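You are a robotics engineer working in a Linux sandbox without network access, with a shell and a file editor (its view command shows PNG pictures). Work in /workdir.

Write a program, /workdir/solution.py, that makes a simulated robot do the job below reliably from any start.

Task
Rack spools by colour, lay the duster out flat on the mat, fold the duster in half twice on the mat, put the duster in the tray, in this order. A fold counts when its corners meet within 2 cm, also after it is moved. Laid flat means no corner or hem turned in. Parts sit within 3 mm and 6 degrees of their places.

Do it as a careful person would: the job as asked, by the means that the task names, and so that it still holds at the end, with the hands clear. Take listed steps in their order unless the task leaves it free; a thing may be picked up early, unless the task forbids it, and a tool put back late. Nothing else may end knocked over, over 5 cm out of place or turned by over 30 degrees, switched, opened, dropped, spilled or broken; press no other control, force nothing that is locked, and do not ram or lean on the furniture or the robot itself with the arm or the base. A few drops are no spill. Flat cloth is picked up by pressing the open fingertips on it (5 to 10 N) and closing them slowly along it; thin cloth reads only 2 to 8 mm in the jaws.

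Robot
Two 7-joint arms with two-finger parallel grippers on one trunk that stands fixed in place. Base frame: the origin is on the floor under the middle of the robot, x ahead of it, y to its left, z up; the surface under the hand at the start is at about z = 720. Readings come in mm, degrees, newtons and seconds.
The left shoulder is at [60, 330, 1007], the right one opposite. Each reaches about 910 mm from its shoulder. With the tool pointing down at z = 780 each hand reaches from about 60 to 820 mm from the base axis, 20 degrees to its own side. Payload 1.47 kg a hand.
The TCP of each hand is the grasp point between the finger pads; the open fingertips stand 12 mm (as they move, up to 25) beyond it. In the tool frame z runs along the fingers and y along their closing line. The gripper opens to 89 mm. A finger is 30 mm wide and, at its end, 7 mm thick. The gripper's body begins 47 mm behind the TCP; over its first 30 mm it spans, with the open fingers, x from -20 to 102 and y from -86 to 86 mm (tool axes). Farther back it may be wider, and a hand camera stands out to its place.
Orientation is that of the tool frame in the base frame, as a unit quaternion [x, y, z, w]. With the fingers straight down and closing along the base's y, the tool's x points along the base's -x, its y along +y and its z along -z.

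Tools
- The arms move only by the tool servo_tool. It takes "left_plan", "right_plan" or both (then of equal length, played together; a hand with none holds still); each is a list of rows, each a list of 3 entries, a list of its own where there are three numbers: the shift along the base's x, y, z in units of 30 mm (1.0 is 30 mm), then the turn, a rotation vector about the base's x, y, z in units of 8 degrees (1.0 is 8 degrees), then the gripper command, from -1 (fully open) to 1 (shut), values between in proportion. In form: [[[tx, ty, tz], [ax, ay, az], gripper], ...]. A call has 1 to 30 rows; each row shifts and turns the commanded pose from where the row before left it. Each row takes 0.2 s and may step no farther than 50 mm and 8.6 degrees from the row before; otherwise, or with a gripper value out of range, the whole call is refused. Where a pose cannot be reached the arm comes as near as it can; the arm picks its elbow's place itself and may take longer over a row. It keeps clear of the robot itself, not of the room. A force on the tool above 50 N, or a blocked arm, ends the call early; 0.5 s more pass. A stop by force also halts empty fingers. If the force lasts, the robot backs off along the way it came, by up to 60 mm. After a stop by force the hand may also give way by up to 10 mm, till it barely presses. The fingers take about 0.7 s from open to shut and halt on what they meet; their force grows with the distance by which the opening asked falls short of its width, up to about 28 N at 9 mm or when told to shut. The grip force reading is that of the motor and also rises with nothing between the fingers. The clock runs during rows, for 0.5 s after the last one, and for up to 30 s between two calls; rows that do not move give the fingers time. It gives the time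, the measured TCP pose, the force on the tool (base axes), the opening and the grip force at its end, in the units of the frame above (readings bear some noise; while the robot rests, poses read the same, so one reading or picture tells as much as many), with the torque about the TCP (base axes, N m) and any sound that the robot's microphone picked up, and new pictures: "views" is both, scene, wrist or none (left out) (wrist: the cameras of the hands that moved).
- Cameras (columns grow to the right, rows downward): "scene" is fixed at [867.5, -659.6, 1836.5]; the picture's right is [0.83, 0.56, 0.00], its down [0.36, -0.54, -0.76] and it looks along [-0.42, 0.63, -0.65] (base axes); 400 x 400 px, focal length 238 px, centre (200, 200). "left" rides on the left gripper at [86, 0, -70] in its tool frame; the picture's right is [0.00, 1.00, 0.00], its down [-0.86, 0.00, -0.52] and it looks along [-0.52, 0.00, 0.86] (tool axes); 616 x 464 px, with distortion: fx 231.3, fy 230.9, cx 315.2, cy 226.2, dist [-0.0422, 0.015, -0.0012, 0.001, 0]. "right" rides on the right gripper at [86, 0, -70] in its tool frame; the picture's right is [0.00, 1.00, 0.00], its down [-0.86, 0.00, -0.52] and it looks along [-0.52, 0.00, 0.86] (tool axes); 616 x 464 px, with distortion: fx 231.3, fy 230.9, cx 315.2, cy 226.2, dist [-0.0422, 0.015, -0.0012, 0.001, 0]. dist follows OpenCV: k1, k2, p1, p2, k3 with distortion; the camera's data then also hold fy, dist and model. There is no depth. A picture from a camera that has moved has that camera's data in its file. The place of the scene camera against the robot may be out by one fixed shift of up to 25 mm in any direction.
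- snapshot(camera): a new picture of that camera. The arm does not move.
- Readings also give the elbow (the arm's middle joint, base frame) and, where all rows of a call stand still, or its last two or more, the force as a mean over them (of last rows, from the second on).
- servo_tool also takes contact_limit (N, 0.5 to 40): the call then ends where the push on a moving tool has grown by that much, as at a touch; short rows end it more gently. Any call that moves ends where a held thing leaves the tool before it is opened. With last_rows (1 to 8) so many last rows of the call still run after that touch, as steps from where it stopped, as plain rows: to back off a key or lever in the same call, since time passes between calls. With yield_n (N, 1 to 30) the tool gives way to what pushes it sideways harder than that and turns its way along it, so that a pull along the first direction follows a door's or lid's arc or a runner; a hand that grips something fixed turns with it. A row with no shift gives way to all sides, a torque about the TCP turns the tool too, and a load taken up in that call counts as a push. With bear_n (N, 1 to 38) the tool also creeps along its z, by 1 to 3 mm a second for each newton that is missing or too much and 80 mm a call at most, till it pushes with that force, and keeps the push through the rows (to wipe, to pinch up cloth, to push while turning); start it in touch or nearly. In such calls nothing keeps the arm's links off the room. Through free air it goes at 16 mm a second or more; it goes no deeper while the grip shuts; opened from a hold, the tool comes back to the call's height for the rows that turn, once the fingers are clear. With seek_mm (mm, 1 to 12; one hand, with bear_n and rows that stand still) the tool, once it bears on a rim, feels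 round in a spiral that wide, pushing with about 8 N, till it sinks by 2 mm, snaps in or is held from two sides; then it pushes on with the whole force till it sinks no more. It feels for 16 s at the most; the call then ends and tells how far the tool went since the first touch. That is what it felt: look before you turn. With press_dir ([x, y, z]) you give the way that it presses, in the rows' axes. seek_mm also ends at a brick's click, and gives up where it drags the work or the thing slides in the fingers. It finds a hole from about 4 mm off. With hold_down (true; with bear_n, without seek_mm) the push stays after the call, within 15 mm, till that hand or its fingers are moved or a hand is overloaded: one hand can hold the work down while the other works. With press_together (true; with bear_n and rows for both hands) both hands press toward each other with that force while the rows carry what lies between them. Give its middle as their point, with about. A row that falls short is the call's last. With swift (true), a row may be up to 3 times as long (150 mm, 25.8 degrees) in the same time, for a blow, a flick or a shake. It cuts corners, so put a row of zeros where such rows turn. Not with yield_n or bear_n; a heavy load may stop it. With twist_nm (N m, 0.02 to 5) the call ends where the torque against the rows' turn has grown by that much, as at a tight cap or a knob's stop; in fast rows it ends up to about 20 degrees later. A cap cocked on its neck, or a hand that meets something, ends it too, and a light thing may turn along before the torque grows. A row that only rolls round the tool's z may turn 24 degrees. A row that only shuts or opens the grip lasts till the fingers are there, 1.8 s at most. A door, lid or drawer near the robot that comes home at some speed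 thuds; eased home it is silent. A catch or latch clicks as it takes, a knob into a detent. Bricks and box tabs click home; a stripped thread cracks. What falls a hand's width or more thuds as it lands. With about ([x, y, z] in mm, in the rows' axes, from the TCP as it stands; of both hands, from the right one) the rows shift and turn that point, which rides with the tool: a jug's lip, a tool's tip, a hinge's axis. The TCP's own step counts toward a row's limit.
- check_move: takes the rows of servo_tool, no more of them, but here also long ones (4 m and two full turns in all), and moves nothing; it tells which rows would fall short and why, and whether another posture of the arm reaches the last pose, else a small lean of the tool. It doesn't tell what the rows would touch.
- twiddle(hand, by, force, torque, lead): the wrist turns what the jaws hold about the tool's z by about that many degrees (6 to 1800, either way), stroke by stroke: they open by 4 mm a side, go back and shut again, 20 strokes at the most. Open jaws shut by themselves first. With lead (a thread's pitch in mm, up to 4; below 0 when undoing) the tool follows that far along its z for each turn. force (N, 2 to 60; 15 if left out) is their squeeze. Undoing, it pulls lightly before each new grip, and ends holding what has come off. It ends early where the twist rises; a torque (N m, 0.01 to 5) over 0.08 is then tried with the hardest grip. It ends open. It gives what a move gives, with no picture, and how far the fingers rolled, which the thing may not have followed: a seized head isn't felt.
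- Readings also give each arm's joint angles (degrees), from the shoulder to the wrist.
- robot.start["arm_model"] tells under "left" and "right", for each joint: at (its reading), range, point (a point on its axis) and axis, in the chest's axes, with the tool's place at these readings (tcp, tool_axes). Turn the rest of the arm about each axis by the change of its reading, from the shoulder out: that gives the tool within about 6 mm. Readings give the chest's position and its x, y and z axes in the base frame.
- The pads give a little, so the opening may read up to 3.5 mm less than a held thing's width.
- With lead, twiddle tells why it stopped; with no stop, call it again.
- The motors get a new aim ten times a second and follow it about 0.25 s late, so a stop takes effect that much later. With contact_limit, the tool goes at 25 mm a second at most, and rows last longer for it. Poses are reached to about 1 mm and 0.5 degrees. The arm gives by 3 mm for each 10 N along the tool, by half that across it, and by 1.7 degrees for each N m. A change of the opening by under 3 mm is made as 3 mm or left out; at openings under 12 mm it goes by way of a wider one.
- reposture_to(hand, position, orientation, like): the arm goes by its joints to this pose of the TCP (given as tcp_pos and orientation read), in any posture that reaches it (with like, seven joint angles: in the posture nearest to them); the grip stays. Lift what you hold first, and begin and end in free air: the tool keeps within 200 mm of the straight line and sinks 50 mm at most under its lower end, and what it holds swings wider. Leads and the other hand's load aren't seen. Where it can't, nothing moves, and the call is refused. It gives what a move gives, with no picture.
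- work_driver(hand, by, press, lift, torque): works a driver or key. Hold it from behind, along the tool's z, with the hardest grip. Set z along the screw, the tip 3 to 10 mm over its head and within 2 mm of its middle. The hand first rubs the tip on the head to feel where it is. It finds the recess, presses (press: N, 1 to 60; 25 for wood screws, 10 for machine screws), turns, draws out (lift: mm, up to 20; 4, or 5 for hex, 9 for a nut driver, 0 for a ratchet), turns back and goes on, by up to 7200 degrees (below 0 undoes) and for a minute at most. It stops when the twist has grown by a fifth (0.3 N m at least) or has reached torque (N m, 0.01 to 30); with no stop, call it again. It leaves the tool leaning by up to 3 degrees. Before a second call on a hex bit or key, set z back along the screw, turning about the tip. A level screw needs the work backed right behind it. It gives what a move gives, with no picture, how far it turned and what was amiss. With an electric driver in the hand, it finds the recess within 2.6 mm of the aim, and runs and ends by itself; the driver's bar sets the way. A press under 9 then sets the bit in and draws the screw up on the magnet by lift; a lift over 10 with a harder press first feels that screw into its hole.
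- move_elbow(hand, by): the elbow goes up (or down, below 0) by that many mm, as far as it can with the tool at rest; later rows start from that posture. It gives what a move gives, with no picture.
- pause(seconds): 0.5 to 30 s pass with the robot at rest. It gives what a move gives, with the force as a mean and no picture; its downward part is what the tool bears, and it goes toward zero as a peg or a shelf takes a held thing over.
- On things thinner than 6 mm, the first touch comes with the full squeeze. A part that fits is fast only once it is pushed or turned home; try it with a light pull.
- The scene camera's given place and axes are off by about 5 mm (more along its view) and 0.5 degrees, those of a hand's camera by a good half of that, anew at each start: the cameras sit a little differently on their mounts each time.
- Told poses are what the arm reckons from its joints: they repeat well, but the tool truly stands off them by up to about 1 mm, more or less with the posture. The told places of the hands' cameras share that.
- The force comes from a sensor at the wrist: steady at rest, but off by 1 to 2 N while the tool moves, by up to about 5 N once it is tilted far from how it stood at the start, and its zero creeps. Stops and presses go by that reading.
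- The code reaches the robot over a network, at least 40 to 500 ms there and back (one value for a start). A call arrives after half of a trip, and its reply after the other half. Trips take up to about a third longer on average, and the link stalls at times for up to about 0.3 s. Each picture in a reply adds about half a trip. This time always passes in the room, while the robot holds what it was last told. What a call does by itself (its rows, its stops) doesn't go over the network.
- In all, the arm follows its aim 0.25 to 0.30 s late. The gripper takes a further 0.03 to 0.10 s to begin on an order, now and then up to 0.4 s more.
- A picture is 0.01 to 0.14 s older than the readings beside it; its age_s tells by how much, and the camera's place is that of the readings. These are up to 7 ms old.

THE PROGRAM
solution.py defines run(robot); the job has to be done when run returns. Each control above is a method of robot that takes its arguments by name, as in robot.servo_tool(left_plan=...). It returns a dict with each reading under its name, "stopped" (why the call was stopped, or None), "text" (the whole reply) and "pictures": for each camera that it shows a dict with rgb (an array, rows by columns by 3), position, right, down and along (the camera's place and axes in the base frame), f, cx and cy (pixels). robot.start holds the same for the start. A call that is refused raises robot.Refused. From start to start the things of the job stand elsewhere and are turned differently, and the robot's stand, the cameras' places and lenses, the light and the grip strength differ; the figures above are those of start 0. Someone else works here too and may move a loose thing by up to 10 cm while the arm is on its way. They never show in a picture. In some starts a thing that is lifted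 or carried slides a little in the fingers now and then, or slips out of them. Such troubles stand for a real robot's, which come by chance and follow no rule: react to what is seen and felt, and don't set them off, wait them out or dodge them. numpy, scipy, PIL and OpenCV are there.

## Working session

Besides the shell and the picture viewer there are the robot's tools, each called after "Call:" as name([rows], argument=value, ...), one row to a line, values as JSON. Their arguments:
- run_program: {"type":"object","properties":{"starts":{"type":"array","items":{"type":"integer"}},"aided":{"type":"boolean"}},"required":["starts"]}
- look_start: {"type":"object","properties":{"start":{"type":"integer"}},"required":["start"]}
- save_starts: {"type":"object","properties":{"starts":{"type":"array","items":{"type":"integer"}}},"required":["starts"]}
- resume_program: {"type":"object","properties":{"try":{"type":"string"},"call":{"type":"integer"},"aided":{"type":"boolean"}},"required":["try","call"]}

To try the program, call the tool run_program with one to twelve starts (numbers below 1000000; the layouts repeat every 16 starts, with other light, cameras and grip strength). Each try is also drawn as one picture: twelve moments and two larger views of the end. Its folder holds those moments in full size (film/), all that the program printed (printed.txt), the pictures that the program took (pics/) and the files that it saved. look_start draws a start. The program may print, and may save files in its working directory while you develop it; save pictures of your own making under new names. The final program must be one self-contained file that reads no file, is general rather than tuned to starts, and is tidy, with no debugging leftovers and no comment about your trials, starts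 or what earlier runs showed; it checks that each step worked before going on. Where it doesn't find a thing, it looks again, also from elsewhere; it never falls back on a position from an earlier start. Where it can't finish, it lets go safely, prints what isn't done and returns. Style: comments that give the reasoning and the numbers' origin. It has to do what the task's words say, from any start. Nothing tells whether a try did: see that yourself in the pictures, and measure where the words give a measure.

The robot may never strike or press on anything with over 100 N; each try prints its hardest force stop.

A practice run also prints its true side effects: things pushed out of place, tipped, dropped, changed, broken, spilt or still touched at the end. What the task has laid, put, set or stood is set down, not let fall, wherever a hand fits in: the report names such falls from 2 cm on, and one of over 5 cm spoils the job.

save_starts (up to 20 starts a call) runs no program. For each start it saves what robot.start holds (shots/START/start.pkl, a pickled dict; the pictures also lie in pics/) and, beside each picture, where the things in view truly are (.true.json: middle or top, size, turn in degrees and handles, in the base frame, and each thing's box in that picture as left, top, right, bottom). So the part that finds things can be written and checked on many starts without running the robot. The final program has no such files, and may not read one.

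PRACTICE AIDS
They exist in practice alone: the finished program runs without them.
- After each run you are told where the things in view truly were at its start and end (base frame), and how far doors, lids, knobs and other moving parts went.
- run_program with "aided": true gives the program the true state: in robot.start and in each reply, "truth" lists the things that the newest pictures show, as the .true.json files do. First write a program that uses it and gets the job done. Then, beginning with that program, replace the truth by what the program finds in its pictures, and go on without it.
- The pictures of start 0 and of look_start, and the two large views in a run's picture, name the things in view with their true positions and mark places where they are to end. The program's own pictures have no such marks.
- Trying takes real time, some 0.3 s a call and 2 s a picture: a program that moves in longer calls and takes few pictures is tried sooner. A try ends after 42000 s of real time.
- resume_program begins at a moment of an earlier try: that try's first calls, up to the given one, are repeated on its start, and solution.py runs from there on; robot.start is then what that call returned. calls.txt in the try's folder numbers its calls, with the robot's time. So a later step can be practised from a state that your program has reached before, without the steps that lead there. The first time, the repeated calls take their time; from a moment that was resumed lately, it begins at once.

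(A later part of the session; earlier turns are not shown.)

```bash
cd /workdir && sed -n 420,450p src/c_cloth.py; cat src/b_see.py; cat src/c_bench.py
```

```text
            pass
        for h in HANDS:
            try:
                if arms.pos(h)[2] < 825 or arms.asked[h] == 0:
                    self.let_go(h)
            except Trouble:
                pass

    def fold_and_stow(self):
        """True once the duster is seen folded in the tray. After any trouble it starts anew from how the duster then lies."""
        for attempt in range(10):
            try:
                if self.tray is None:
                    self.tray = find_tray(self.arms, self.mat)
                o = self.search()
                if o.area < 0.74 * HEMS.prod() or attempt % 2:
                    self.open_up(o, 365 - 10 * max(attempt - 2, 0))
                self.fold_again(*self.fold_once(self.smooth()))
                self.stow()
                return True
            except Trouble as trouble:
                say("TROUBLE " + str(trouble), HANDS)  # dev
                self.put_aside()
        return False


def level(xy, z):
    xy = np.asarray(xy, float)
    return np.concatenate([xy, np.full(xy.shape[:-1] + (1,), z)], -1)


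class View:
    """One picture with its camera: maps between pixels and the base frame."""

    def __init__(self, pic, mount=(0, 0, 0, 0, 0, 0)):
        """mount: how far the camera sits off its told place, in its own axes: three shifts (mm), three turns (degrees)."""
        self.rgb = np.asarray(pic["rgb"])
        told = np.array([pic["right"], pic["down"], pic["along"]], float)
        self.eye = V(*pic["position"]) + V(*mount[:3]) @ told
        self.axes = Rot.from_rotvec(mount[3:], degrees=True).as_matrix().T @ told
        self.K = np.array([[pic["f"], 0, pic["cx"] - 0.5], [0, pic.get("fy", pic["f"]), pic["cy"] - 0.5], [0, 0, 1.0]])
        self.dist = np.array(pic.get("dist", np.zeros(5)), float)

    def pixels(self, pts):
        q = (np.asarray(pts, float) - self.eye) @ self.axes.T
        depth = np.maximum(q[..., 2], 1e-6)
        x, y = q[..., 0] / depth, q[..., 1] / depth
        outside = x * x + y * y > 4.0
        x, y = np.where(outside, 3.0, x), np.where(outside, 3.0, y)
        r2 = x * x + y * y
        k1, k2, p1, p2, k3 = self.dist
        k = 1 + r2 * (k1 + r2 * (k2 + r2 * k3))
        u = x * k + 2 * p1 * x * y + p2 * (r2 + 2 * x * x)
        v = y * k + p1 * (r2 + 2 * y * y) + 2 * p2 * x * y
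        return np.stack([self.K[0, 0] * u + self.K[0, 2], self.K[1, 1] * v + self.K[1, 2]], -1)

    def rays(self, px):
        n = cv2.undistortPointsIter(np.asarray(px, float).reshape(-1, 1, 2), self.K, self.dist, None, None, (3, 20, 1e-9)).reshape(-1, 2)
        return np.c_[n, np.ones(len(n))] @ self.axes

    def on_plane(self, px, z):
        d = self.rays(px)
        return self.eye + d * ((z - self.eye[2]) / d[:, 2])[:, None]

    def sample(self, pts):
        """The colours at these points of the room (an array of rows by columns by 3), and which of them the picture shows."""
        px = self.pixels(pts).astype(np.float32)
        return cv2.remap(self.rgb, px, None, cv2.INTER_CUBIC), cv2.remap(self.clear(), px, None, cv2.INTER_LINEAR) == 255

    def clear(self):
        """Pixels that the hand's own open fingers and body leave free."""
        v, u = np.indices(self.rgb.shape[:2])
        du, dv = abs(u - self.K[0, 2]), v - self.K[1, 2]
        return ((dv < 35) | ((du < 66) & (dv < 170))).astype(np.uint8) * 255


class Plan:
    """A grid on a level z, rows along x and columns along y, onto which pictures are redrawn as seen from straight above."""

    def __init__(self, centre, half, z, scale=1.0):
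        half = np.broadcast_to(half, 2)
        self.z, self.scale = z, scale
        self.origin = np.asarray(centre[:2], float) - half
        self.xy = np.stack(np.meshgrid(*[self.origin[i] + scale * np.arange(int(2 * half[i] / scale) + 1) for i in (0, 1)], indexing="ij"), -1)

    def draw(self, view):
        """The picture on this grid, and where it shows anything."""
        return view.sample(level(self.xy, self.z))

    def mm(self, col_row):
        return self.origin + self.scale * np.asarray(col_row, float)[..., ::-1]

    def cell(self, xy):
        return ((np.asarray(xy, float)[..., :2] - self.origin) / self.scale)[..., ::-1]


def yellowness(rgb):
    c = rgb.astype(np.float32) + 4
    return (c[..., 0] + c[..., 1] - 2 * c[..., 2]) / c.sum(-1)


def largest(mask):
    n, label, stats, _ = cv2.connectedComponentsWithStats(mask.astype(np.uint8))
    return label == 1 + np.argmax(stats[1:, 4]) if n > 1 else mask


class Outline:
    """The duster's shape on the table, from one or two pictures."""

    def __init__(self, views, mat, z=724.5):
        self.plan = plan = Plan(mat[:2] + V(0, 170), (320, 440), z)
        votes, seen = 0, 0
        for view in views:
            rgb, clear = plan.draw(view)
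            soft = cv2.GaussianBlur(rgb, (0, 0), 1.0)
            votes = votes + (clear & (yellowness(soft) > 0.28) & (soft[..., 1] > 0.62 * soft[..., 0]))
            seen = seen + clear.astype(int)
        mask = cv2.morphologyEx(((votes == seen) & (seen > 0)).astype(np.uint8), cv2.MORPH_OPEN, np.ones((3, 3)))
        rims = cv2.findContours(mask, cv2.RETR_EXTERNAL, cv2.CHAIN_APPROX_NONE)[0]
        if not rims or max(map(cv2.contourArea, rims)) < 3000:
            raise Trouble("the duster is not in view")
        rim = max(rims, key=cv2.contourArea)
        self.mask = cv2.drawContours(np.zeros_like(mask), [rim], -1, 1, -1)
        self.area = float(self.mask.sum())
        self.whole = not np.any(cv2.dilate(self.mask, np.ones((7, 7))) & (seen == 0))
        self.centre = plan.xy[self.mask > 0].mean(0)
        self.depth = cv2.distanceTransform(self.mask, cv2.DIST_L2, 5)
        self.rim = plan.mm(rim[:, 0])
        self.polygon = plan.mm(cv2.approxPolyDP(rim, 6.0, True)[:, 0])
        if cv2.contourArea(self.polygon.astype(np.float32), True) < 0:
            self.polygon = self.polygon[::-1]

    def inside(self, xy):
        """How far a point lies within the outline, 0 if outside."""
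        c, r = np.round(self.plan.cell(xy)).astype(int)
        return float(self.depth[r, c]) if 0 <= r < self.depth.shape[0] and 0 <= c < self.depth.shape[1] else 0.0

    def wedge(self, tip, radius=40):
        """The way into the cloth from a point of the rim, and the angle that the cloth fills there."""
        pts = self.plan.xy[self.mask > 0]
        near = pts[np.linalg.norm(pts - tip, axis=1) < radius]
        return unit(near.mean(0) - tip), len(near) / (np.pi * radius ** 2) * 360

    def corners(self):
        """The four rim points that span the most: near right, far right, far left, near left."""
        hull = cv2.approxPolyDP(cv2.convexHull(self.rim.astype(np.float32)), 1.5, True)[:, 0].astype(float)
        quads = hull[np.array(list(combinations(range(len(hull)), 4)))]
        d1, d2 = quads[:, 2] - quads[:, 0], quads[:, 3] - quads[:, 1]
        quad = quads[np.argmax(abs(d1[:, 0] * d2[:, 1] - d1[:, 1] * d2[:, 0]))]
        quad = quad[np.argsort([heading(c - quad.mean(0)) for c in quad])]
        return np.roll(quad, -np.argmax([np.sum(np.roll(quad, -k, 0) * SQUARE) for k in range(4)]), 0)

    def best_corner(self, cost=lambda c: 0):
        """The rim point most like a true corner: square close up and farther in, and standing well out. With the way in from it."""
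        def fault(c):
            return abs(self.wedge(c, 12)[1] - 100) + abs(self.wedge(c, 26)[1] - 90) - 0.25 * norm(c - self.centre) + cost(c)
        tip = min(map(self.sharpen, self.polygon), key=fault)
        return tip, self.wedge(tip, 26)[0]

    def sharpen(self, rough):
        """The very tip of the bend near this point of the rim."""
        inward = self.wedge(rough, 26)[0]
        return min(self.rim[np.linalg.norm(self.rim - rough, axis=1) < 10], key=lambda c: c @ inward)

    def frame(self):
        """Where the straight lines along the four sides cross, and how far the rim falls short of each crossing and each side."""
        quad, lines, dents = self.corners(), [], []
        for a, b in zip(quad, np.roll(quad, -1, 0)):
            u = unit(b - a)
            along, inward = (self.rim - a) @ u, (self.rim - a) @ perp(u)
            side = (along > 12) & (along < norm(b - a) - 12) & (abs(inward) < 45)
            if side.sum() < 20:
                return quad, np.full(4, 99.0), np.full(4, 99.0)
            keep = side
            for _ in range(4):
                line = np.polyfit(along[keep], inward[keep], 1)
                off = inward - np.polyval(line, along)
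                keep = side & (off < np.percentile(off[side], 60) + 0.5)
            lines.append((a + perp(u) * line[1], u + perp(u) * line[0]))
            dents.append(off[side].max())
        quad = np.array([p + d * np.linalg.solve(np.c_[d, -e], q - p)[0] for (p, d), (q, e) in zip(lines, np.roll(lines, 1, 0))])
        return quad, np.linalg.norm(self.rim - quad[:, None], axis=2).min(1), np.array(dents)


RIM_Z = MAT_Z - 1.5


def blueness(rgb):
    c = rgb.astype(np.float32) + 4
    return (c[..., 2] - c[..., 0]) / c.sum(-1)


def rough_mat(views):
    """The big blue square on the table: x, y, turn and half side, good to some millimetres. None if it isn't seen whole."""
    plan = Plan((600, 0), (400, 700), MAT_Z, 3.0)
    mask = np.zeros(plan.xy.shape[:2], bool)
    for view in views:
        rgb, clear = plan.draw(view)
        blue = cv2.GaussianBlur(blueness(rgb), (0, 0), 1.0)
        mask |= clear & (blue > np.median(blue[clear]) + 0.08) & (rgb[..., 1] > rgb[..., 0])
    mask = cv2.morphologyEx(mask.astype(np.uint8), cv2.MORPH_OPEN, np.ones((9, 9)))
    for rim in sorted(cv2.findContours(mask, cv2.RETR_EXTERNAL, cv2.CHAIN_APPROX_NONE)[0], key=cv2.contourArea, reverse=True):
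        centre, size, turn = cv2.minAreaRect(plan.mm(rim[:, 0]).astype(np.float32))
        if 300 < min(size) and max(size) < 1.1 * min(size) and 9 * cv2.contourArea(rim) > 0.7 * size[0] * size[1]:
            return V(*centre, (turn + 45) % 90 - 45, np.mean(size) / 2)
    return None


def mat_edges(view, mat):
    """Pixels on the mat's four sides, with the side's number. Mat and table differ most in red."""
    across = np.arange(-14, 14.1, 0.5)
    found = []
    for side in range(4):
        out = direction(mat[2] + 90 * side)
        xy = mat[:2] + np.arange(15 - mat[3], mat[3] - 14, 10)[:, None, None] * perp(out) + (mat[3] + across)[:, None] * out
        rgb, clear = view.sample(level(xy, RIM_Z))
        red = cv2.blur(rgb[..., 0].astype(np.float32), (3, 1))
        for i in np.flatnonzero(clear.all(1)):
            k = 8 + np.argmax(red[i, 12:-4] - red[i, 4:-12])
            inner, outer = rgb[i, k - 8:k - 5].mean(0), rgb[i, k + 6:k + 9].mean(0)
            if outer[0] > 1.4 * inner[0] and blueness(inner) > blueness(outer) + 0.08 and yellowness(outer) < 0.2:
                share = np.clip((red[i, k - 6:k + 7] - inner[0]) / (outer[0] - inner[0]), 0, 1)
                found.append((*view.pixels(level(xy[i, k] + out * 0.5 * (6.5 - share.sum()), RIM_Z)), side))
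    return np.array(found).reshape(-1, 3)


def fit_mounts(shots, mat):
    """The two cameras' mounts and the mat that make its sides fall together in all pictures. shots: (hand, picture)."""
    edges = [mat_edges(View(pic), mat) for _, pic in shots]

    def misses(q):
        out = [q[:12] / np.tile([3, 3, 3, 0.4, 0.4, 0.4], 2)]
        for (h, pic), e in zip(shots, edges):
            if len(e):
                xy = View(pic, q[:12].reshape(2, 6)[HANDS.index(h)]).on_plane(e[:, :2], RIM_Z)[:, :2]
                out.append(np.sum((xy - q[12:14]) * direction(q[14] + 90 * e[:, 2]).T, 1) - q[15])
        return np.concatenate(out)
    fit = least_squares(misses, np.r_[np.zeros(12), mat], loss="soft_l1", f_scale=0.7, diff_step=1e-4)
    miss = abs(fit.fun[12:])
    log("calibration", np.round(fit.x, 2).tolist(), [len(e) for e in edges], np.percentile(miss, [50, 90]).round(2))  # dev
    if len(miss) < 200 or np.median(miss) > 1.0:
        raise Trouble("the mat's sides do not agree between the pictures")
    return dict(zip(HANDS, fit.x[:12].reshape(2, 6))), fit.x[12:]


def look_from(arms, places):
    """places: hand -> (x, y, z, yaw). The still rows let the arm come to rest, as a picture is older than its pose."""
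    aims = {}
    for h, (*p, yaw) in places.items():
        room = np.clip((yaw - azimuth(h, p)) * SIDE[h], 20, 340)
        aims[h] = dict(p=V(*p), yaw=azimuth(h, p) + room * SIDE[h], lean=lean_for(h, p), w=OPEN)
    arms.travel(aims, {h: {} for h in aims} | {"rows": 4}, views="wrist")
    for h in places:
        if places[h][2] > 990:
            arms.tidy(h)
    return [arms.view(h) for h in places]


def find_mat(arms):
    """Finds the mat and, from its sides as seen from three ways and heights, how the hand cameras truly sit."""
    for x, y in ((480, 0), (520, 200), (520, -200)):
        mat = rough_mat(look_from(arms, {h: (x, y + 200 * SIDE[h], 1130, 0) for h in HANDS}))
        if mat is not None:
            break
    else:
        raise Trouble("no mat is in sight")
    shots = [(h, arms.pictures[h]) for h in HANDS]
    for ahead, aside, z, yaw in ((10, 160, 1000, 170), (-30, 130, 880, 270)):
        look_from(arms, {h: (mat[0] + ahead, mat[1] + aside * SIDE[h], z, yaw * SIDE[h]) for h in HANDS})
        shots += [(h, arms.pictures[h]) for h in HANDS]
    arms.mount, mat = fit_mounts(shots, mat)
    return mat


TRAY_SIDE, TRAY_RIM_Z = 225.0, 742.0


def tray_in(view, mat):
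    """The red square in this picture, drawn at the height of its rim: x, y and turn. None if it isn't seen whole."""
    plan = Plan(mat[:2] + V(50, 250), (330, 450), TRAY_RIM_Z, 1.5)
    rgb, clear = plan.draw(view)
    c = cv2.GaussianBlur(rgb, (0, 0), 1.0).astype(np.float32) + 4
    red = clear & (c[..., 0] - c[..., 1] > 0.28 * c.sum(-1))
    for rim in cv2.findContours(red.astype(np.uint8), cv2.RETR_EXTERNAL, cv2.CHAIN_APPROX_NONE)[0]:
        centre, size, turn = cv2.minAreaRect(plan.mm(rim[:, 0]).astype(np.float32))
        if max(abs(V(*size) - TRAY_SIDE)) < 25:
            return V(*centre, (turn + 45) % 90 - 45)
    return None


def look_down(arms, xy, z):
    """The left camera's picture of this spot from nearly straight above."""
    return look_from(arms, {L: (xy[0], xy[1] + 30, z, 90)})[0]


def find_tray(arms, mat):
    """From straight above only the rim shows in the tray's outline, so a first sight from anywhere is followed by one from there."""
    for place in ((60, 300), (0, 150), (0, 450), (100, 0)):
        tray = tray_in(look_down(arms, mat[:2] + place, 1080), mat)
        if tray is not None and (tray := tray_in(look_down(arms, tray, 980), mat)) is not None:
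            say(f"tray {tray.round(1)}")  # dev
            return tray
    raise Trouble("the tray is not in sight")


def from_tray(tray, xy):
    """How far points lie from the tray's middle along its sides, whichever way is farther; 105 mm is its inner wall."""
    d = np.asarray(xy, float) - tray[:2]
    return np.maximum(abs(d @ direction(tray[2])), abs(d @ direction(tray[2] + 90)))
```

```bash
cd /workdir && cat src/d_spool.py
```

```text
SPOOL_R, SPOOL_H = 23.2, 52.0
DISC_R, DISC_Z, PEG_Z = 27.0, 738.5, 778.0
GRIP_DEPTH = 15.0


def ring(centre, radius, n=48):
    return np.asarray(centre, float) + level(np.multiply.outer(np.atleast_1d(radius), direction(np.arange(n) * 360 / n).T), 0)


def rim_pixels(view, centre, radius, span):
    """Pixels of the sharpest colour step on 48 spokes about a level circle."""
    r = radius + np.arange(-span - 1, span + 1.01, 0.25)
    rgb, clear = view.sample(ring(centre, r))
    step = cv2.blur(np.linalg.norm(rgb[8:].astype(float) - rgb[:-8], axis=2), (1, 5))
    weight = np.maximum(step - 0.6 * step.max(0), 0) * (abs(r[4:-4, None] - r[4:-4][step.argmax(0)]) < 2.5) + 1e-9
    at = r[4:-4] @ weight / weight.sum(0)
    return view.pixels(centre + (ring((0, 0, 0), 1)[0] * at[:, None])[clear.all(0) & (step.max(0) > 8)])


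def fit_circle(view, centre, radius, span=5.0):
    """A level circle near the guess: its centre, its radius and the share of its rim that was seen."""
    q, share = V(*centre[:2], radius), 0.0
    for reach in (span, 2.5):
        px = rim_pixels(view, V(*q[:2], centre[2]), q[2], reach)
        if len(px) < 16:
            return centre, radius, 0.0
        xy = view.on_plane(px, centre[2])[:, :2]
        fit = least_squares(lambda c: np.linalg.norm(xy - c[:2], axis=1) - c[2], q, loss="cauchy", f_scale=0.5)
        q, share = fit.x, np.sum(abs(fit.fun) < 1.0) / 48
    return V(*q[:2], centre[2]), q[2], share


def peaks(score, least, apart):
    top = (score >= cv2.dilate(score, np.ones((apart, apart)))) & (score > least)
    return sorted(np.argwhere(top)[:, ::-1], key=lambda c: -score[c[1], c[0]])


def colour_at(view, pts):
    rgb, clear = view.sample(np.reshape(pts, (1, -1, 3)))
    return np.median(rgb[clear], axis=0) if clear.sum() >= 6 else None


def find_flanges(view, centre, half, z):
    """Spool tops near level z: an even, pale ring round a dark bore. Gives each one's centre and radius as drawn on that level."""
    plan = Plan(centre, half, z, 1.5)
    rgb, clear = plan.draw(view)
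    pale = rgb.min(2).astype(np.float32) + 1
    r = np.hypot(*np.mgrid[-12:13, -12:13]) * plan.scale
    face, bore = (((r > a) & (r < b)) / np.sum((r > a) & (r < b)) for a, b in ((9, 18), (-1, 3.5)))
    mean = cv2.filter2D(pale, -1, face)
    spread = np.sqrt(np.maximum(cv2.filter2D(pale * pale, -1, face) - mean * mean, 0))
    score = (mean - cv2.filter2D(pale, -1, bore) - 2 * spread) / (mean + 20) * clear * (cv2.filter2D(rgb.max(2).astype(np.float32), -1, face) < 1.35 * mean)
    found = []
    for cell in peaks(score, 0.3, 15)[:12]:
        c, radius, share = fit_circle(view, V(*plan.mm(cell), z), SPOOL_R)
        if share > 0.5 and abs(radius - SPOOL_R) < 5 and norm(c[:2] - plan.mm(cell)) < 4:
            found.append((c, radius))
    return found


def find_discs(view, centre, half):
    """The rack's free pegs: round patches with wood about them. Gives each one's centre and colour."""
    plan = Plan(centre, half, DISC_Z, 2.0)
    rgb, clear = plan.draw(view)
    soft = cv2.GaussianBlur(rgb.astype(np.float32), (0, 0), 0.7)
    score = 0
    for u in direction(np.arange(0, 360, 15)).T:
        inner, outer = (np.roll(soft, np.round(u * r / plan.scale).astype(int), (0, 1)) for r in (DISC_R - 4, DISC_R + 3))
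        score = score + np.minimum(np.linalg.norm(inner - outer, axis=2) / 35, 1) / 24
    found = []
    for cell in peaks(cv2.GaussianBlur(score * clear, (0, 0), 1.0), 0.6, 15)[:20]:
        c, radius, share = fit_circle(view, V(*plan.mm(cell), DISC_Z), DISC_R, 4)
        if share > 0.55 and abs(radius - DISC_R) < 1.5:
            wood, colour = colour_at(view, ring(c, DISC_R + 3)), colour_at(view, ring(c, (14, 21)))
            if wood is not None and blueness(wood) < blueness(np.median(rgb[clear], axis=0)) - 0.04:
                found.append((c, colour))
    return found


def thread_colour(view, top, others):
    """The colour of the thread on the side that faces the camera, where no flange hides it; None if too little shows."""
    facing = heading(view.eye[:2] - top[:2])
    pts = np.array([[*(top[:2] + 19 * direction(facing + a)), top[2] - d] for a in range(-40, 41, 10) for d in range(10, 45, 3)])
    seen = np.ones(len(pts), bool)
    for c, depths in [(top, (0,))] + [(c, (0, 15, 30)) for c in others if c is not top]:
        for z in c[2] - V(*depths):
            cross = pts + (view.eye - pts) * ((z - pts[:, 2]) / (view.eye[2] - pts[:, 2]))[:, None]
            seen &= (np.linalg.norm(cross[:, :2] - c[:2], axis=1) > SPOOL_R + 3) | (pts[:, 2] > z)
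    return colour_at(view, pts[seen]) if seen.sum() >= 18 else None


def find_lying(view, centre, half, z, step):
    """Spools on their side with the axis at level z: even thread between two pale rims. Gives score, centre and heading, best first."""
    soft = cv2.GaussianBlur(view.rgb, (0, 0), 0.7).astype(np.float32)
    layers = np.dstack([soft, cv2.dilate(soft.min(2), np.ones((2, 2)))])
    # Rows of three points over the top: the middle of each flange's rim, then the thread, which lies 2.5 mm deeper.
    model = np.array([[a, *(r * direction(up))] for a, r in ((-24.5, 22.5), (24.5, 22.5), (-17, 20), (-6, 20), (6, 20), (17, 20)) for up in (55, 90, 125)])
    plan = Plan(centre, half, z + 20, step)
    rgb, clear = plan.draw(view)
    wide = Plan(centre, 200, z, 10).draw(view)
    odd = clear & (np.linalg.norm(rgb - np.median(wide[0][wide[1]], axis=0), axis=2) > 20)
    if not odd.any():
        return []
    score, axis = np.zeros(odd.shape, np.float32), np.zeros(odd.shape)
    for turn in np.arange(0, 180, 4 * step):
        pts = level(plan.xy[odd][:30000], z)[:, None] + Rot.from_euler("z", turn, degrees=True).apply(model)
        got = cv2.remap(layers, view.pixels(pts).astype(np.float32), None, cv2.INTER_LINEAR)
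        rim, thread = got[:, :6, 3].reshape(-1, 2, 3).mean(2).min(1), got[:, 6:, :3]
        new = np.zeros_like(score)
        new.flat[np.flatnonzero(odd)[:30000]] = (rim - thread.min(2).mean(1) - 2 * thread.std(1).mean(1)) / (rim + 60)
        score, axis = np.maximum(score, new), np.where(new > score, turn, axis)
    found = []
    for c, r in peaks(score, 0.08, int(30 / step)):
        good = (np.linalg.norm(plan.xy - plan.xy[r, c], axis=2) < 14) & (score > 0.8 * score[r, c])
        found.append((score[r, c], V(*plan.xy[good].mean(0), z), heading(direction(2 * axis[good]).sum(1)) / 2))
    return found


def tone(rgb, white):
    """A colour as hue (a unit vector that shrinks to nothing for greys) and lightness, judged against a white of the same picture."""
    r, g, b = (np.asarray(rgb, float) + 12) / (np.asarray(white, float) + 12)
    hue = V(r - (g + b) / 2, 0.87 * (g - b)) / (r + g + b)
    return V(*(hue / max(norm(hue), 0.15)), (r + g + b) / 3)


def merge(items, within):
    """Groups (place, value) pairs that lie together: their mean place and the mean of the values that are known."""
    groups = []
    for place, value in items:
        near = [g for g in groups if norm(g[0][0] - place) < within]
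        (near[0] if near else groups.append([]) or groups[-1]).append((place, value))
    known = [[v for _, v in g if v is not None] for g in groups]
    return [(np.mean([p for p, _ in g], axis=0), np.mean(k, axis=0) if k else None) for g, k in zip(groups, known)]


def even_row(marks):
    """The evenly spaced straight row that most of these points lie on: its places from the near end on, or [] if there is none."""
    marks, best = np.reshape(marks, (-1, 3)), []
    for a, b in combinations(marks, 2):
        if 2 * DISC_R < norm(b - a) < 3 * DISC_R:
            start, step = a, (b - a) * np.sign(b[0] - a[0])
            for within in (14, 5, 4):
                k = np.round((marks - start) @ step / (step @ step))
                on = np.linalg.norm(marks - start - np.outer(k, step), axis=1) < within
                if len(set(k[on])) > 1:
                    step, start = np.polyfit(k[on], marks[on], 1)
            if len(set(k[on])) > max(len(best) - 1, 2) and np.ptp(k[on]) < len(set(k[on])) + 2:
                best = list(start + np.outer(np.arange(k[on].min(), k[on].max() + 1), step))
    return best


class Spools:
    """Puts each spool on the peg of its colour, with the right hand."""

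    def __init__(self, arms, mat):
        self.arms, self.mat = arms, V(*mat[:2])
        self.field = self.mat + V(55, -240), (275, 420)
        self.loose, self.racked, self.pegs, self.views, self.maybe = [], [], [], [], []
        self.home = None

    def survey(self, shift=(0, 0)):
        """Looks from both sides of the field, so that every spool shows its thread at least once."""
        self.views = [look_from(self.arms, {R: (*(self.mat + V(dx, dy) + shift), 1050, yaw)})[0] for dx, dy, yaw in ((-50, -280, -90), (40, -380, -270))]
        discs = [find_discs(view, *self.field) for view in self.views]
        # A top at the rack's height is 18 mm nearer and so looks 1.3 mm wider than one over the table.
        tops = [[view.on_plane(view.pixels(c), (DISC_Z if radius > SPOOL_R + 0.85 else self.floor(c, False)) + SPOOL_H)[0]
                 for c, radius in find_flanges(view, *self.field, TABLE_Z + SPOOL_H)] for view in self.views]
        row = even_row([c for seen in discs for c, _ in seen] + [c - V(0, 0, SPOOL_H) for c in sum(tops, []) if c[2] > DISC_Z + SPOOL_H - 5])
        if len(row) == len(self.pegs):
            self.pegs = [(c, colour) for c, (_, colour) in zip(row, self.pegs)]
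        elif len(row) > len(self.pegs) and not self.racked:
            self.pegs = [(c, None) for c in row]
        elif row:
            step = row[1] - row[0]
            self.pegs = [(row[0] + step * np.round((c - row[0]) @ step / (step @ step)), colour) for c, colour in self.pegs]
        spools, paints = [], []
        for view, seen, here in zip(self.views, discs, tops):
            seen = [(d, colour) for d, colour in seen if self.on_peg(d + V(0, 0, SPOOL_H))]
            # The white disc with its peg looks like a spool's top too.
            here = [c for c in here if self.on_peg(c) or all(norm(view.pixels(c) - view.pixels(d)) > 8 for d, _ in seen)]
            if here:
                white = np.median([colour_at(view, ring(c, (10, 16))) for c in here], axis=0)
                paints += [(c, tone(colour, white)) for c, colour in seen]
                spools += [(c, None if (colour := thread_colour(view, c, here)) is None else tone(colour, white)) for c in here]
        self.pegs = [(c, merge([(c, colour)] + paints, 12)[0][1] if colour is None else colour) for c, colour in self.pegs]
        spools = merge(spools, 12)
        self.racked = [c for c, _ in spools if self.on_peg(c)]
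        self.loose = [s for s in spools if not self.on_peg(s[0])]
        say(f"survey loose {len(self.loose)} racked {len(self.racked)} pegs {len(self.pegs)} row {len(row)}")  # dev

    def floor(self, p, rack=True):
        """The height of what a spool would rest on at this place."""
        if rack and any(norm(c[:2] - p[:2]) < 38 for c, _ in self.pegs):
            return DISC_Z
        return MAT_Z if max(abs(p[:2] - self.mat)) < 180 else TABLE_Z

    def on_peg(self, top):
        return any(norm(top - c - V(0, 0, SPOOL_H)) < 7 for c, _ in self.pegs)

    def free_pegs(self):
        return [p for p in self.pegs if not any(norm((c - p[0])[:2]) < 12 for c in self.racked)]

    def pairs(self):
        """Spools and pegs matched by colour. Thread is about 0.6 as light as the paint of its peg."""
        spools, pegs = ([t for t in things if t[1] is not None] for things in (self.loose, self.free_pegs()))
        cost = np.array([[norm(s[1] / [1, 1, 0.6] - p[1]) for p in pegs] for s in spools]).reshape(len(spools), len(pegs))
        return [(spools[i][0], pegs[j][0]) for i, j in zip(*linear_sum_assignment(cost)) if cost[i, j] < 0.6]

    def room(self, p, yaw, pitch, w=62):
        """How far the open hand stays from the other things when its TCP is at p; below 0 if it touches one or can't get there."""
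        lean = direction(yaw) * pitch
        wrist = p + attitude(yaw, lean).apply([0, 0, -150])
        camera = p + attitude(yaw, lean).apply([115, 0, -60])
        if yaw_room(R, yaw, p) < 15 or stretch_of(R, p, lean) > 632 or max(wrist[0] + 45, camera[0]) > self.mat[0] + 345:
            return -99.0
        fingers = [[x, (w / 2 + out) * s, z] for x in (-15, 0, 15) for s in (1, -1) for out, z in ((0, 22), (8, 22), (15, 0), (26, -25))]
        hand = p + attitude(yaw, lean).apply(fingers + [[x, y, -47] for x in (-20, 40, 102) for y in (-40, 0, 40)])
        things = [(c, SPOOL_R) for c in self.racked + [c for c, _ in self.loose] if norm((c - p)[:2]) > 20]
        things += [(c, 34) for c, _ in self.pegs] + [(V(*c[:2], PEG_Z), 4) for c, _ in self.pegs]
        return min([15.0] + [np.where(hand[:, 2] < c[2] + 3, np.linalg.norm(hand[:, :2] - c[:2], axis=1), 99).min() - r for c, r in things])

    def grasp(self, top, peg):
        """Room, yaw and pitch for taking a standing spool. The pitch stays as the hand turns, so it must suit the peg too."""
        pitches = [a for a in (0, -8, -16, -24, -32) if stretch_of(R, V(*peg[:2], 780), V(-a, 0)) < 630]
        options = [(self.room(top - V(0, 0, GRIP_DEPTH), yaw, pitch), yaw, pitch) for pitch in pitches for yaw in np.arange(-360, 30, 15.0)]
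        return max(options, key=lambda o: o[0] + o[2] / 4 - abs(o[1] + 180) / 60, default=(-99.0, 0, 0))

    def ease(self, top, peg):
        """Spools with room for the fingers and a free way to their peg go first, and among them those near the rack."""
        way = np.linspace(top[:2], peg[:2] - V(0, 72), 12)
        blocking = sum(np.linalg.norm(way - c[:2], axis=1).min() < 66 for c, _ in self.loose if c is not top)
        return min(self.grasp(top, peg)[0], 6) - 3 * blocking - 0.005 * abs(top[1] - peg[1])

    def holding(self):
        return self.arms.asked[R] == 0 and 38 < self.arms.gap(R) < 56

    def seize(self, p, yaw, pitch):
        """Comes straight down from above, feeling for anything in the way, and shuts."""
        arms = self.arms
        self.home = p, yaw, pitch
        arms.move({R: dict(p=V(*p[:2], max(p[2] + 50, 815)))})
        arms.move({R: dict(p=p)}, step=5, contact_limit=4)
        arms.move({R: dict(w=0)}, may_stop=True)
        if not self.holding():
            raise Trouble("the fingers did not close on the spool")
        self.loose = [s for s in self.loose if norm((s[0] - p)[:2]) > 20]

    def carry(self, stops, yaw, lean):
        """Carries a spool 10 mm over the table, so that it stays standing if it slips, and higher only over things in the way."""
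        path = [self.arms.pos(R)[:2]]
        for stop in stops:
            path += list(np.linspace(path[-1], stop[:2], 2 + int(norm(stop[:2] - path[-1]) / 20))[1:])
        # (top, how near the spool or the fingers come to touch it, room to leave). A spool can slide by 39 mm and still be held.
        things = [(c, 50, 41) for c in self.racked + [c for c, _ in self.loose]] + [(c, 66, 10) for c in self.racked + [c for c, _ in self.loose]]
        things += [(c, 62, 10) for c, _ in self.pegs] + [(V(*c[:2], PEG_Z), 40, 41) for c, _ in self.pegs]
        foot = [max([MAT_Z + 8] + [c[2] + room for c, near, room in things if norm(c[:2] - xy) < near]) for xy in path]
        legs = [{R: dict(p=V(*xy, max(foot[max(i - 1, 0):i + 2]) + SPOOL_H - GRIP_DEPTH))} for i, xy in enumerate(path)]
        self.arms.move(legs[0], {R: dict(yaw=yaw, lean=lean)}, *legs[1:], {R: {}}, step=40, turn=16, swift=True)
        if not self.holding():
            raise Trouble("a spool slipped out")

    def take(self, top, peg):
        """Looks once more from just above the spool, since it may have been moved, and takes it. Gives the hand's pitch."""
        for _ in range(3):
            room, yaw, pitch = self.grasp(top, peg)
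            if room < -8:
                raise Trouble("the hand can't get at a spool")
            self.arms.travel({R: dict(p=V(*top[:2], top[2] + 64), yaw=yaw, lean=direction(yaw) * pitch, w=62)}, {R: {}, "rows": 2}, views="wrist")
            seen = [c for c, radius in find_flanges(self.arms.view(R), top, 18, top[2]) if abs(radius - SPOOL_R) < 1.5]
            if not seen:
                break
            top, moved = seen[0], norm(seen[0] - top)
            say(f"take room {room:.0f} moved {moved:.1f} {top.round(1)}", [R])  # dev
            if moved < 8:
                self.seize(top - V(0, 0, GRIP_DEPTH), yaw, pitch)
                return pitch
        raise Trouble("a spool has gone from its place")

    def sight(self, peg):
        """The peg's place from 200 mm above it, unless a spool stands on its disc."""
        if any(norm((c - peg)[:2]) < DISC_R + SPOOL_R for c, _ in self.loose):
            return peg
        view, = look_from(self.arms, {R: (peg[0] - 70, peg[1], 870, -180)})
        disc, _, share = fit_circle(view, peg, DISC_R)
        say(f"disc {(disc - peg).round(1)} share {share:.2f}")  # dev
        if share < 0.5 or norm(disc - peg) > 5:
            raise Trouble("a peg is not where it was")
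        return disc

    def put(self, disc, pitch):
        """Comes to the peg from beside the rack, with the fingers closing across it, and lowers the spool until it stands."""
        arms = self.arms
        self.carry([disc + V(0, 72 * np.sign(arms.pos(R)[1] - disc[1]), 0), disc], -180, V(-pitch, 0))
        seat = disc + V(0, 0, SPOOL_H - GRIP_DEPTH)
        for second in (False, True):
            if second:
                arms.move({R: {}, "rows": 3}, bear_n=8, seek_mm=5, press_dir=[0, 0, -1], may_stop=True)
            arms.move({R: dict(z=seat[2] - 8)}, step=5, contact_limit=6, may_stop=True)
            high = arms.pos(R)[2] - seat[2]
            say(f"down {(arms.pos(R) - seat).round(1)}")  # dev
            # On the peg's top it stops 40 mm high, and is then worth a search for the bore; higher, it has slid and is better taken anew.
            if not self.holding() or not -6 < high < 45:
                break
            if high < 36:
                self.release()
                self.racked.append(disc + V(0, 0, SPOOL_H))
                return
        raise Trouble("a spool does not go on its peg")

    def set_down(self, p, yaw, pitch, tip_to=None):
        """Carries the spool to this pose, and lowers it until it rests."""
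        self.carry([p], yaw, direction(yaw) * pitch)
        if tip_to is not None:
            self.arms.move({R: dict(z=self.arms.pos(R)[2] + 6)}, {R: dict(lean=direction(yaw) * tip_to)}, {R: {}})
        self.arms.move({R: dict(z=p[2] - 8)}, step=5, contact_limit=4, may_stop=True)
        self.release()

    def release(self):
        arms = self.arms
        arms.move({R: dict(w=min(max(arms.gap(R) + 16, 60), 70))}, may_stop=True)
        arms.move({R: dict(z=max(arms.pos(R)[2], 845))}, step=25, may_stop=True)

    def fallen(self):
        """A spool that lies on its side: whatever looks like one in the survey is checked from straight above."""
        standing = [c - V(0, 0, d) for c in self.racked + [c for c, _ in self.loose] for d in (0, 26, 52)]
        maybe = [(score, c) for view in self.views for score, c, _ in find_lying(view, *self.field, TABLE_Z + 22.5, 3.0)
                 if all(norm(view.pixels(c) - view.pixels(s)) > 12 for s in standing)]
        log("maybe", [(round(float(s), 2), c[:2].round().tolist()) for s, c in maybe])  # dev
        self.maybe = [c for c, score in sorted(merge([(c, score) for score, c in maybe], 25), key=lambda m: -m[1])[:5]]
        for c in self.maybe:
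            for _ in range(2):
                yaw = azimuth(R, c) - 180
                view, = look_from(self.arms, {R: (*(c[:2] + 70 * direction(yaw)), 890, yaw)})
                found = find_lying(view, c, 30, self.floor(c) + 22.5, 1.0)
                log("close", c.round(), [(round(float(s), 2), p.round(1).tolist(), round(a)) for s, p, a in found[:2]])  # dev
                if not found or found[0][0] < 0.15:
                    break
                if norm((found[0][1] - c)[:2]) < 12:
                    return found[0][1:]
                c = found[0][1]
        return None

    def stand_up(self, centre, axis):
        """Takes a lying spool and stands it on a free place, or just lays it there if only a grip by its ends finds room.

        With the camera side down the hand may lean 20 degrees before it meets the table, with it up 68; the two make a quarter turn.
        """
        p = centre + V(0, 0, 10)
        options = [(self.room(p, yaw, pitch, w) - cost, yaw, pitch, w, along) for along, pitch, w, cost in ((0, 20, 62, 0), (0, 0, 62, 9), (90, 0, 70, 9))
                   for yaw in wind(R, axis + along + V(0, 180), p)]
        _, yaw, pitch, w, along = max(options)
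        say(f"stand {[round(o[0]) for o in options]}")  # dev
        if self.room(p, yaw, pitch, w) < -8:
            raise Trouble("the hand can't get at a fallen spool")
        self.arms.travel({R: dict(p=V(*p[:2], 850), yaw=yaw, lean=direction(yaw) * pitch, w=w)})
        self.seize(p, yaw, pitch)
        # Places on the spool's own side of the rack; the one with the most room for the spool and the wrist behind it is taken.
        side = np.sign(p[1] - self.pegs[0][0][1])
        spots = [V(x, self.pegs[0][0][1] + side * dy, TABLE_Z + 28) for x in (500, 600) for dy in (150, 250)]
        others = [c for c in self.maybe + [c for c, _ in self.loose] if norm((c - p)[:2]) > 30]
        spot = max(spots, key=lambda s: min([120] + [norm(c[:2] - s[:2] + V(back, 0)) for c in others for back in (0, 80, 160)]))
        self.set_down(spot, along - 180, pitch, -68 if pitch else None)

    def rack_all(self):
        """True once a survey shows a spool on every peg. Each round of trouble starts from a new survey, from a new place."""
        fruitless = 0
        for attempt in range(16):
            try:
                self.survey(direction(137 * attempt) * 45 * (attempt > 1))
                pairs = self.pairs()
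                if self.pegs and not self.free_pegs() and not self.loose:
                    return True
                if not pairs and (lying := self.fallen()):
                    self.stand_up(*lying)
                elif not pairs and (fruitless := fruitless + 1) > 3:
                    break
                while pairs:
                    top, peg = pairs.pop(max(range(len(pairs)), key=lambda i: self.ease(*pairs[i])))
                    disc = self.sight(peg)
                    self.put(disc, self.take(top, disc))
            except Trouble as trouble:
                say("trouble " + str(trouble), [R])  # dev
                self.clear_hand()
        return False

    def clear_hand(self):
        """After trouble: a spool that is still held goes back to where it came from."""
        try:
            if self.holding():
                self.set_down(*self.home)
        except Trouble:
            pass
        self.release()
```

```bash
cd /workdir && cat src/z_dev.py src/r1.py src/r6.py; cat dev/km.py; cat dev/sm.py; cat dev/res2.sh; cat dev/b1.py
```

```text
# ---- development hooks
import json, time
_T0 = time.time()
_state = dict(n=0, truth=None, arms=None)


def log(*a):
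    with open("log.txt", "a") as f:
        print(*a, file=f)


def _save(name, p, truth):
    open("p" + name + ".png", "wb").write(cv2.imencode(".png", np.asarray(p["rgb"])[:, :, ::-1])[1].tobytes())
    d = {k: (v.tolist() if hasattr(v, "tolist") else v) for k, v in p.items() if k != "rgb"}
    d["truth"] = truth
    d["mount"] = _state["arms"].mount.get(name.split("_")[1], np.zeros(6)).tolist()
    d["tag"] = _state.get("tag", "")
    json.dump(d, open("p" + name + ".json", "w"))


_call = Arms.call


def _traced(self, name, **kw):
    r = _call(self, name, **kw)
    _state["n"] += 1
    _state["arms"] = self
    if r.get("pictures"):
        _state["truth"] = r.get("truth")
        for c, p in r["pictures"].items():
            _save(f"{_state['n'] + 1:03d}_{c}", p, r.get("truth"))
    if name not in ("snapshot", "check_move"):
        extra = [l for l in r["text"].split("\n") if not l.startswith(("left_", "right_", "chest", "t:", "left joints", "right joints", "stops so far"))]
        if extra and extra[0] != "taken":
            log("   !", _state["n"] + 1, " ".join(extra)[:300])
    return r


Arms.call = _traced


def truth(name, src=None):
    return [x for x in (src or _state["truth"] or []) if x["name"] == name]


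def say(tag, hands=()):
    a = _state["arms"]
    s = f"[{_state['n'] + 1} t={a.last['t']:.0f}] {tag}"
    for h in hands:
        y, l = a.yaw_lean(h)
        s += f" | {h[0]} {np.round(a.pos(h)).astype(int).tolist()} y{y:.0f} l{l[0]:.0f},{l[1]:.0f} F{a.last[h + '_ft_force']} g{a.gap(h)}"
    log(s)


def say_cloth(tag, o=None):
    d = truth("duster")
    s = f"{tag}" + (f" area {o.area / 1000:.1f}" if o is not None else "")
    if d:
        d = d[0]
        s += f" open {d['lies_open']} top {d['top_z']:.0f} " + str([[int(v) for v in c] for c in d["own_corners"]]).replace(" ", "")
    say(s)


def say_spool(tag):
    a = _state["arms"]
    s = tag
    for t in (_state["truth"] or []):
        if t["name"] == "spool" and "centre" in t and norm(V(*t["centre"]) - a.pos(R)) < 45:
            s += f" true {(V(*t['centre']) - a.pos(R)).round(1)} tilt {t.get('tilt')}"
    say(s + f" g{a.gap(R)}")


def run(robot):
    arms = Arms(robot)
    _state["arms"] = arms
    mat = find_mat(arms)
    cloth = Duster(arms, mat)
    cloth.park(L)
    say(f"SPOOLS {Spools(arms, mat).rack_all()}")
    say(f"DUSTER {cloth.fold_and_stow()}")
    c = V(*truth("duster")[0]["own_corners"][0])[:2]
    for yaw in (60, 150):
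        look_from(arms, {L: (*(c + V(20, 20) + 10 * direction(yaw)), 860, yaw)})
    cloth.park(L)


def run(robot):
    arms = Arms(robot)
    _state["arms"] = arms
    mat = find_mat(arms)
    cloth = Duster(arms, mat)
    cloth.tray = find_tray(arms, cloth.mat)
    for attempt in range(2):
        try:
            o = cloth.search()
            cloth.open_up(o, 355)
            q = cloth.smooth()
            say("FLAT")
            cloth.fold_again(*cloth.fold_once(q))
            cloth.stow()
            say("DUSTER done")
            o = cloth.packet(cloth.tray[:2])
            q = o.corners()
            way = unit(q[2] - q[0])
            cloth.pat(q[0] + way * 14, wind(L, heading(-way), q[0]))
            cloth.packet(cloth.tray[:2])
            break
        except Trouble as trouble:
            say("TROUBLE " + str(trouble), HANDS)
            cloth.put_aside()
            if o is None or "corner" not in str(trouble):
                break
exec(open('/workdir/dev/off.py').read())
def layers(o, view):
    tip = o.corners()[0]
    sides = []
    for end in o.corners()[[1, 3]]:
        u = unit(end - tip)
        along, across = (o.rim - tip) @ u, (o.rim - tip) @ perp(u)
        near = (along > 15) & (along < 75) & (abs(across) < 20)
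        slope, shift = np.polyfit(along[near], across[near], 1)
        sides.append((tip + perp(u) * shift, unit(u + perp(u) * slope)))
    out = []
    for (p, u), sign in zip(sides, (1, -1)):
        w = perp(u) * sign
        along, across = np.arange(15, 61.0), np.arange(0, 40.0)
        best = (0, 0)
        for slope in np.arange(-0.2, 0.11, 0.05):
            xy = p + along[:, None, None] * u + (across + slope * along[:, None])[..., None] * w
            grey = view.sample(level(xy, 728))[0][..., :2].mean((0, 2))
            rise = (grey[4:] - grey[:-4]) / grey[4:] - 0.5 * (np.r_[grey[8:], [grey[-1]] * 4] - grey[4:]).clip(0) / grey[4:]
            ok = across[2:-2] + slope * 60 > 6
            k = np.argmax(rise * ok)
            best = max(best, (rise[k] * ok[k], across[k + 2]))
        strip = o.rim[abs((o.rim - p) @ u - 35) < 10]
        d = (strip - p) @ w
        out.append((best, np.median(d[d > 70]) - np.median(d[d < 70]), w))
    return out
for f in files(sys.argv[1:]):
    v=load(f); d=tr(v,'duster')[0]; m=mat_of(os.path.dirname(f))
    o=Outline([v],m,727); r=layers(o,v)
    c=np.array(d['own_corners']); sp=np.linalg.norm(c[:,None]-c,axis=2).max()
    order=np.argsort(-c[:,2]); s=os.path.dirname(f).split('/')[-1].replace('_start','s')+':'+os.path.basename(f)[1:4]+f' {sp:2.0f}'
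    for (b,ch,w) in r:
        t=c[:,:2]@w; s+=f" | step {b[0]*100:4.1f}% @{b[1]:2.0f} chord {ch:.1f} true {np.round(t-t.min()).astype(int)}"
    print(s)
import sys,re,glob
# compact log: sm.py RUN [starts]
r=sys.argv[1]; ds=[f'runs/{r}_start{s}' for s in sys.argv[2:]] or sorted(glob.glob(f'runs/{r}_start*'),key=lambda d:int(d.split('start')[-1]))
for d in ds:
    out=f"== {d.split('start')[-1]}:"
    for l in open(d+'/log.txt'):
        m=re.match(r'\[(\d+) t=\d+\] (.*)',l)
        if not m:
            if l.startswith('   !') and 'changed by as much' not in l: out+=' !'+re.sub(r'\s+',' ',l[4:])[:60].strip()
            continue
        n,t=m.groups(); op=re.search(r'open ([\d.]+)',t); op=op.group(1).lstrip('0') if op else ''
        if t.startswith('found'): out+=f'\n  @{n} {op}'
        elif t.startswith('tip'): out+=' len'+t.split('length ')[1]
        elif t.startswith('pinch'): out+=' g'+'/'.join(re.findall(r' g([\d.]+)',t))
        elif t.startswith('span'): out+=' '+t.replace(' ','')
        elif t.startswith('triangle'): out+=f' tri@{n}'
        elif t.startswith('advance'): out+=' adv'+t.split()[1]
        elif t.startswith('LOOK'): out+=f' @{n}={op}'
        elif t.startswith('sides'): out+='/f'+str(round(float(t.split('fault ')[1])))
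        elif t.startswith('pair'): out+=' p'+''.join(re.findall(r'\d',t))
        elif t.startswith('roll'): out+=' roll'+t.split()[2]
        elif t.startswith('fold 1'): out+=f' F1@{n}'
        elif t.startswith('packet'):
            c=eval(t[t.index('[['):]) if '[[' in t else None
            import numpy as np
            out+=f' pk@{n}'+(f'={max(np.linalg.norm(np.subtract(a,b)) for a in c for b in c):.0f}' if c else '')
        elif t.startswith('TROUBLE'): out+=' X('+t[8:].split(' |')[0].replace('the ','')[:32]+')'
        elif t.startswith(('FLAT','DUSTER','SPOOLS','*')): out+=' '+t.split(' |')[0]
    print(out)
#!/bin/bash
# res2.sh RUN body.py : solution for resume_program on any start of that run (calibration picked by the lens)
cd /workdir
python3 - "$@" <<'P'
import sys,re,glob,json
r,body=sys.argv[1:3]; T={}
for d in glob.glob(f'runs/{r}_start*'):
    L=open(d+'/log.txt').read()
    c=eval(re.search(r'calibration (\[.*?\])',L).group(1)); t=[float(x) for x in re.search(r'\] tray \[(.*?)\]',L).group(1).split()]
    T[int(d.split('start')[-1])]=(c,t,json.load(open(sorted(glob.glob(d+'/p*_left.json'))[0]))['truth'])
def key(tr): return [x['centre'][:2] for x in tr if x['name']=='spool']
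T=[(c,t,key(tr)) for c,t,tr in T.values()]
open('src/_res.py','w').write(f'''

def start_up(robot):
    arms = Arms(robot)
    _state["arms"] = arms
    arms.call("snapshot", camera="scene")
    now = [x["centre"][:2] for x in truth("spool")]
    c, t, _ = min({T}, key=lambda e: np.median([min([norm(V(*a) - b) for a in now]) for b in e[2]] or [999]))
    q = V(*c)
    log("calibration", q.tolist())
    arms.mount = dict(zip(HANDS, q[:12].reshape(2, 6)))
    cloth = Duster(arms, q[12:])
    cloth.tray = V(*t)
    say(f"tray {{cloth.tray}}")
    return arms, cloth


def K(tag):
    _state["arms"].call("snapshot", camera="scene")
    d = truth("duster")[0]
    c = np.array(d["own_corners"])
    say(f"* {{tag}} {{np.linalg.norm(c[:, None] - c, axis=2).max():.0f}} top{{d['top_z'] - 723:.0f}} " + str((c - c[np.argmin(c[:, 2])]).round().astype(int).tolist()).replace(" ", ""))
'''+open(body).read())
P
./mk.sh _res.py


def run(robot):
    arms, self = start_up(robot)
    o = self.packet(self.mat + V(-80, -35))
    q = o.corners()
    way = unit(q[2] - q[0])
    spot = q[2] - way * 22
    yaw = wind(L, heading(-way), spot)
    self.pinch(L, spot, yaw, 84, -way * 2)
    K("pinched")
    path = unit(self.tray[:2] - o.centre)
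    goal = self.tray[:2] + unit(path + 0.2 * way) * (norm(q[2] - q[0]) / 2 - 22)
    run = norm(goal - spot)
    for left, height in ((run - 20, 45), (run - 100, 100), (110, 100), (70, 85), (30, 50), (0, 5)):
        self.carry({L: self.pinch_aim(L, goal + (spot - goal) * min(left / run, 1), MAT_Z + height, yaw, 0)}, step=15)
        if left in (110, 0):
            K(f"left{left:.0f}")
    self.unpinch({L: V(0, 0, 0)}, 3)
    K("unpinched")
    o = self.packet(self.tray[:2])
    q = o.corners()
    u = unit(q[1] - q[0])
    a = q[0] + u * 85 + perp(u) * 35
    self.drag({L: (a, a - perp(u) * 10, wind(L, heading(-perp(u)), a))})
    K("stroked")
    self.pat(q[0] + unit(q[2] - q[0]) * 16, yaw)
    K("pat")
    self.packet(self.tray[:2])
```

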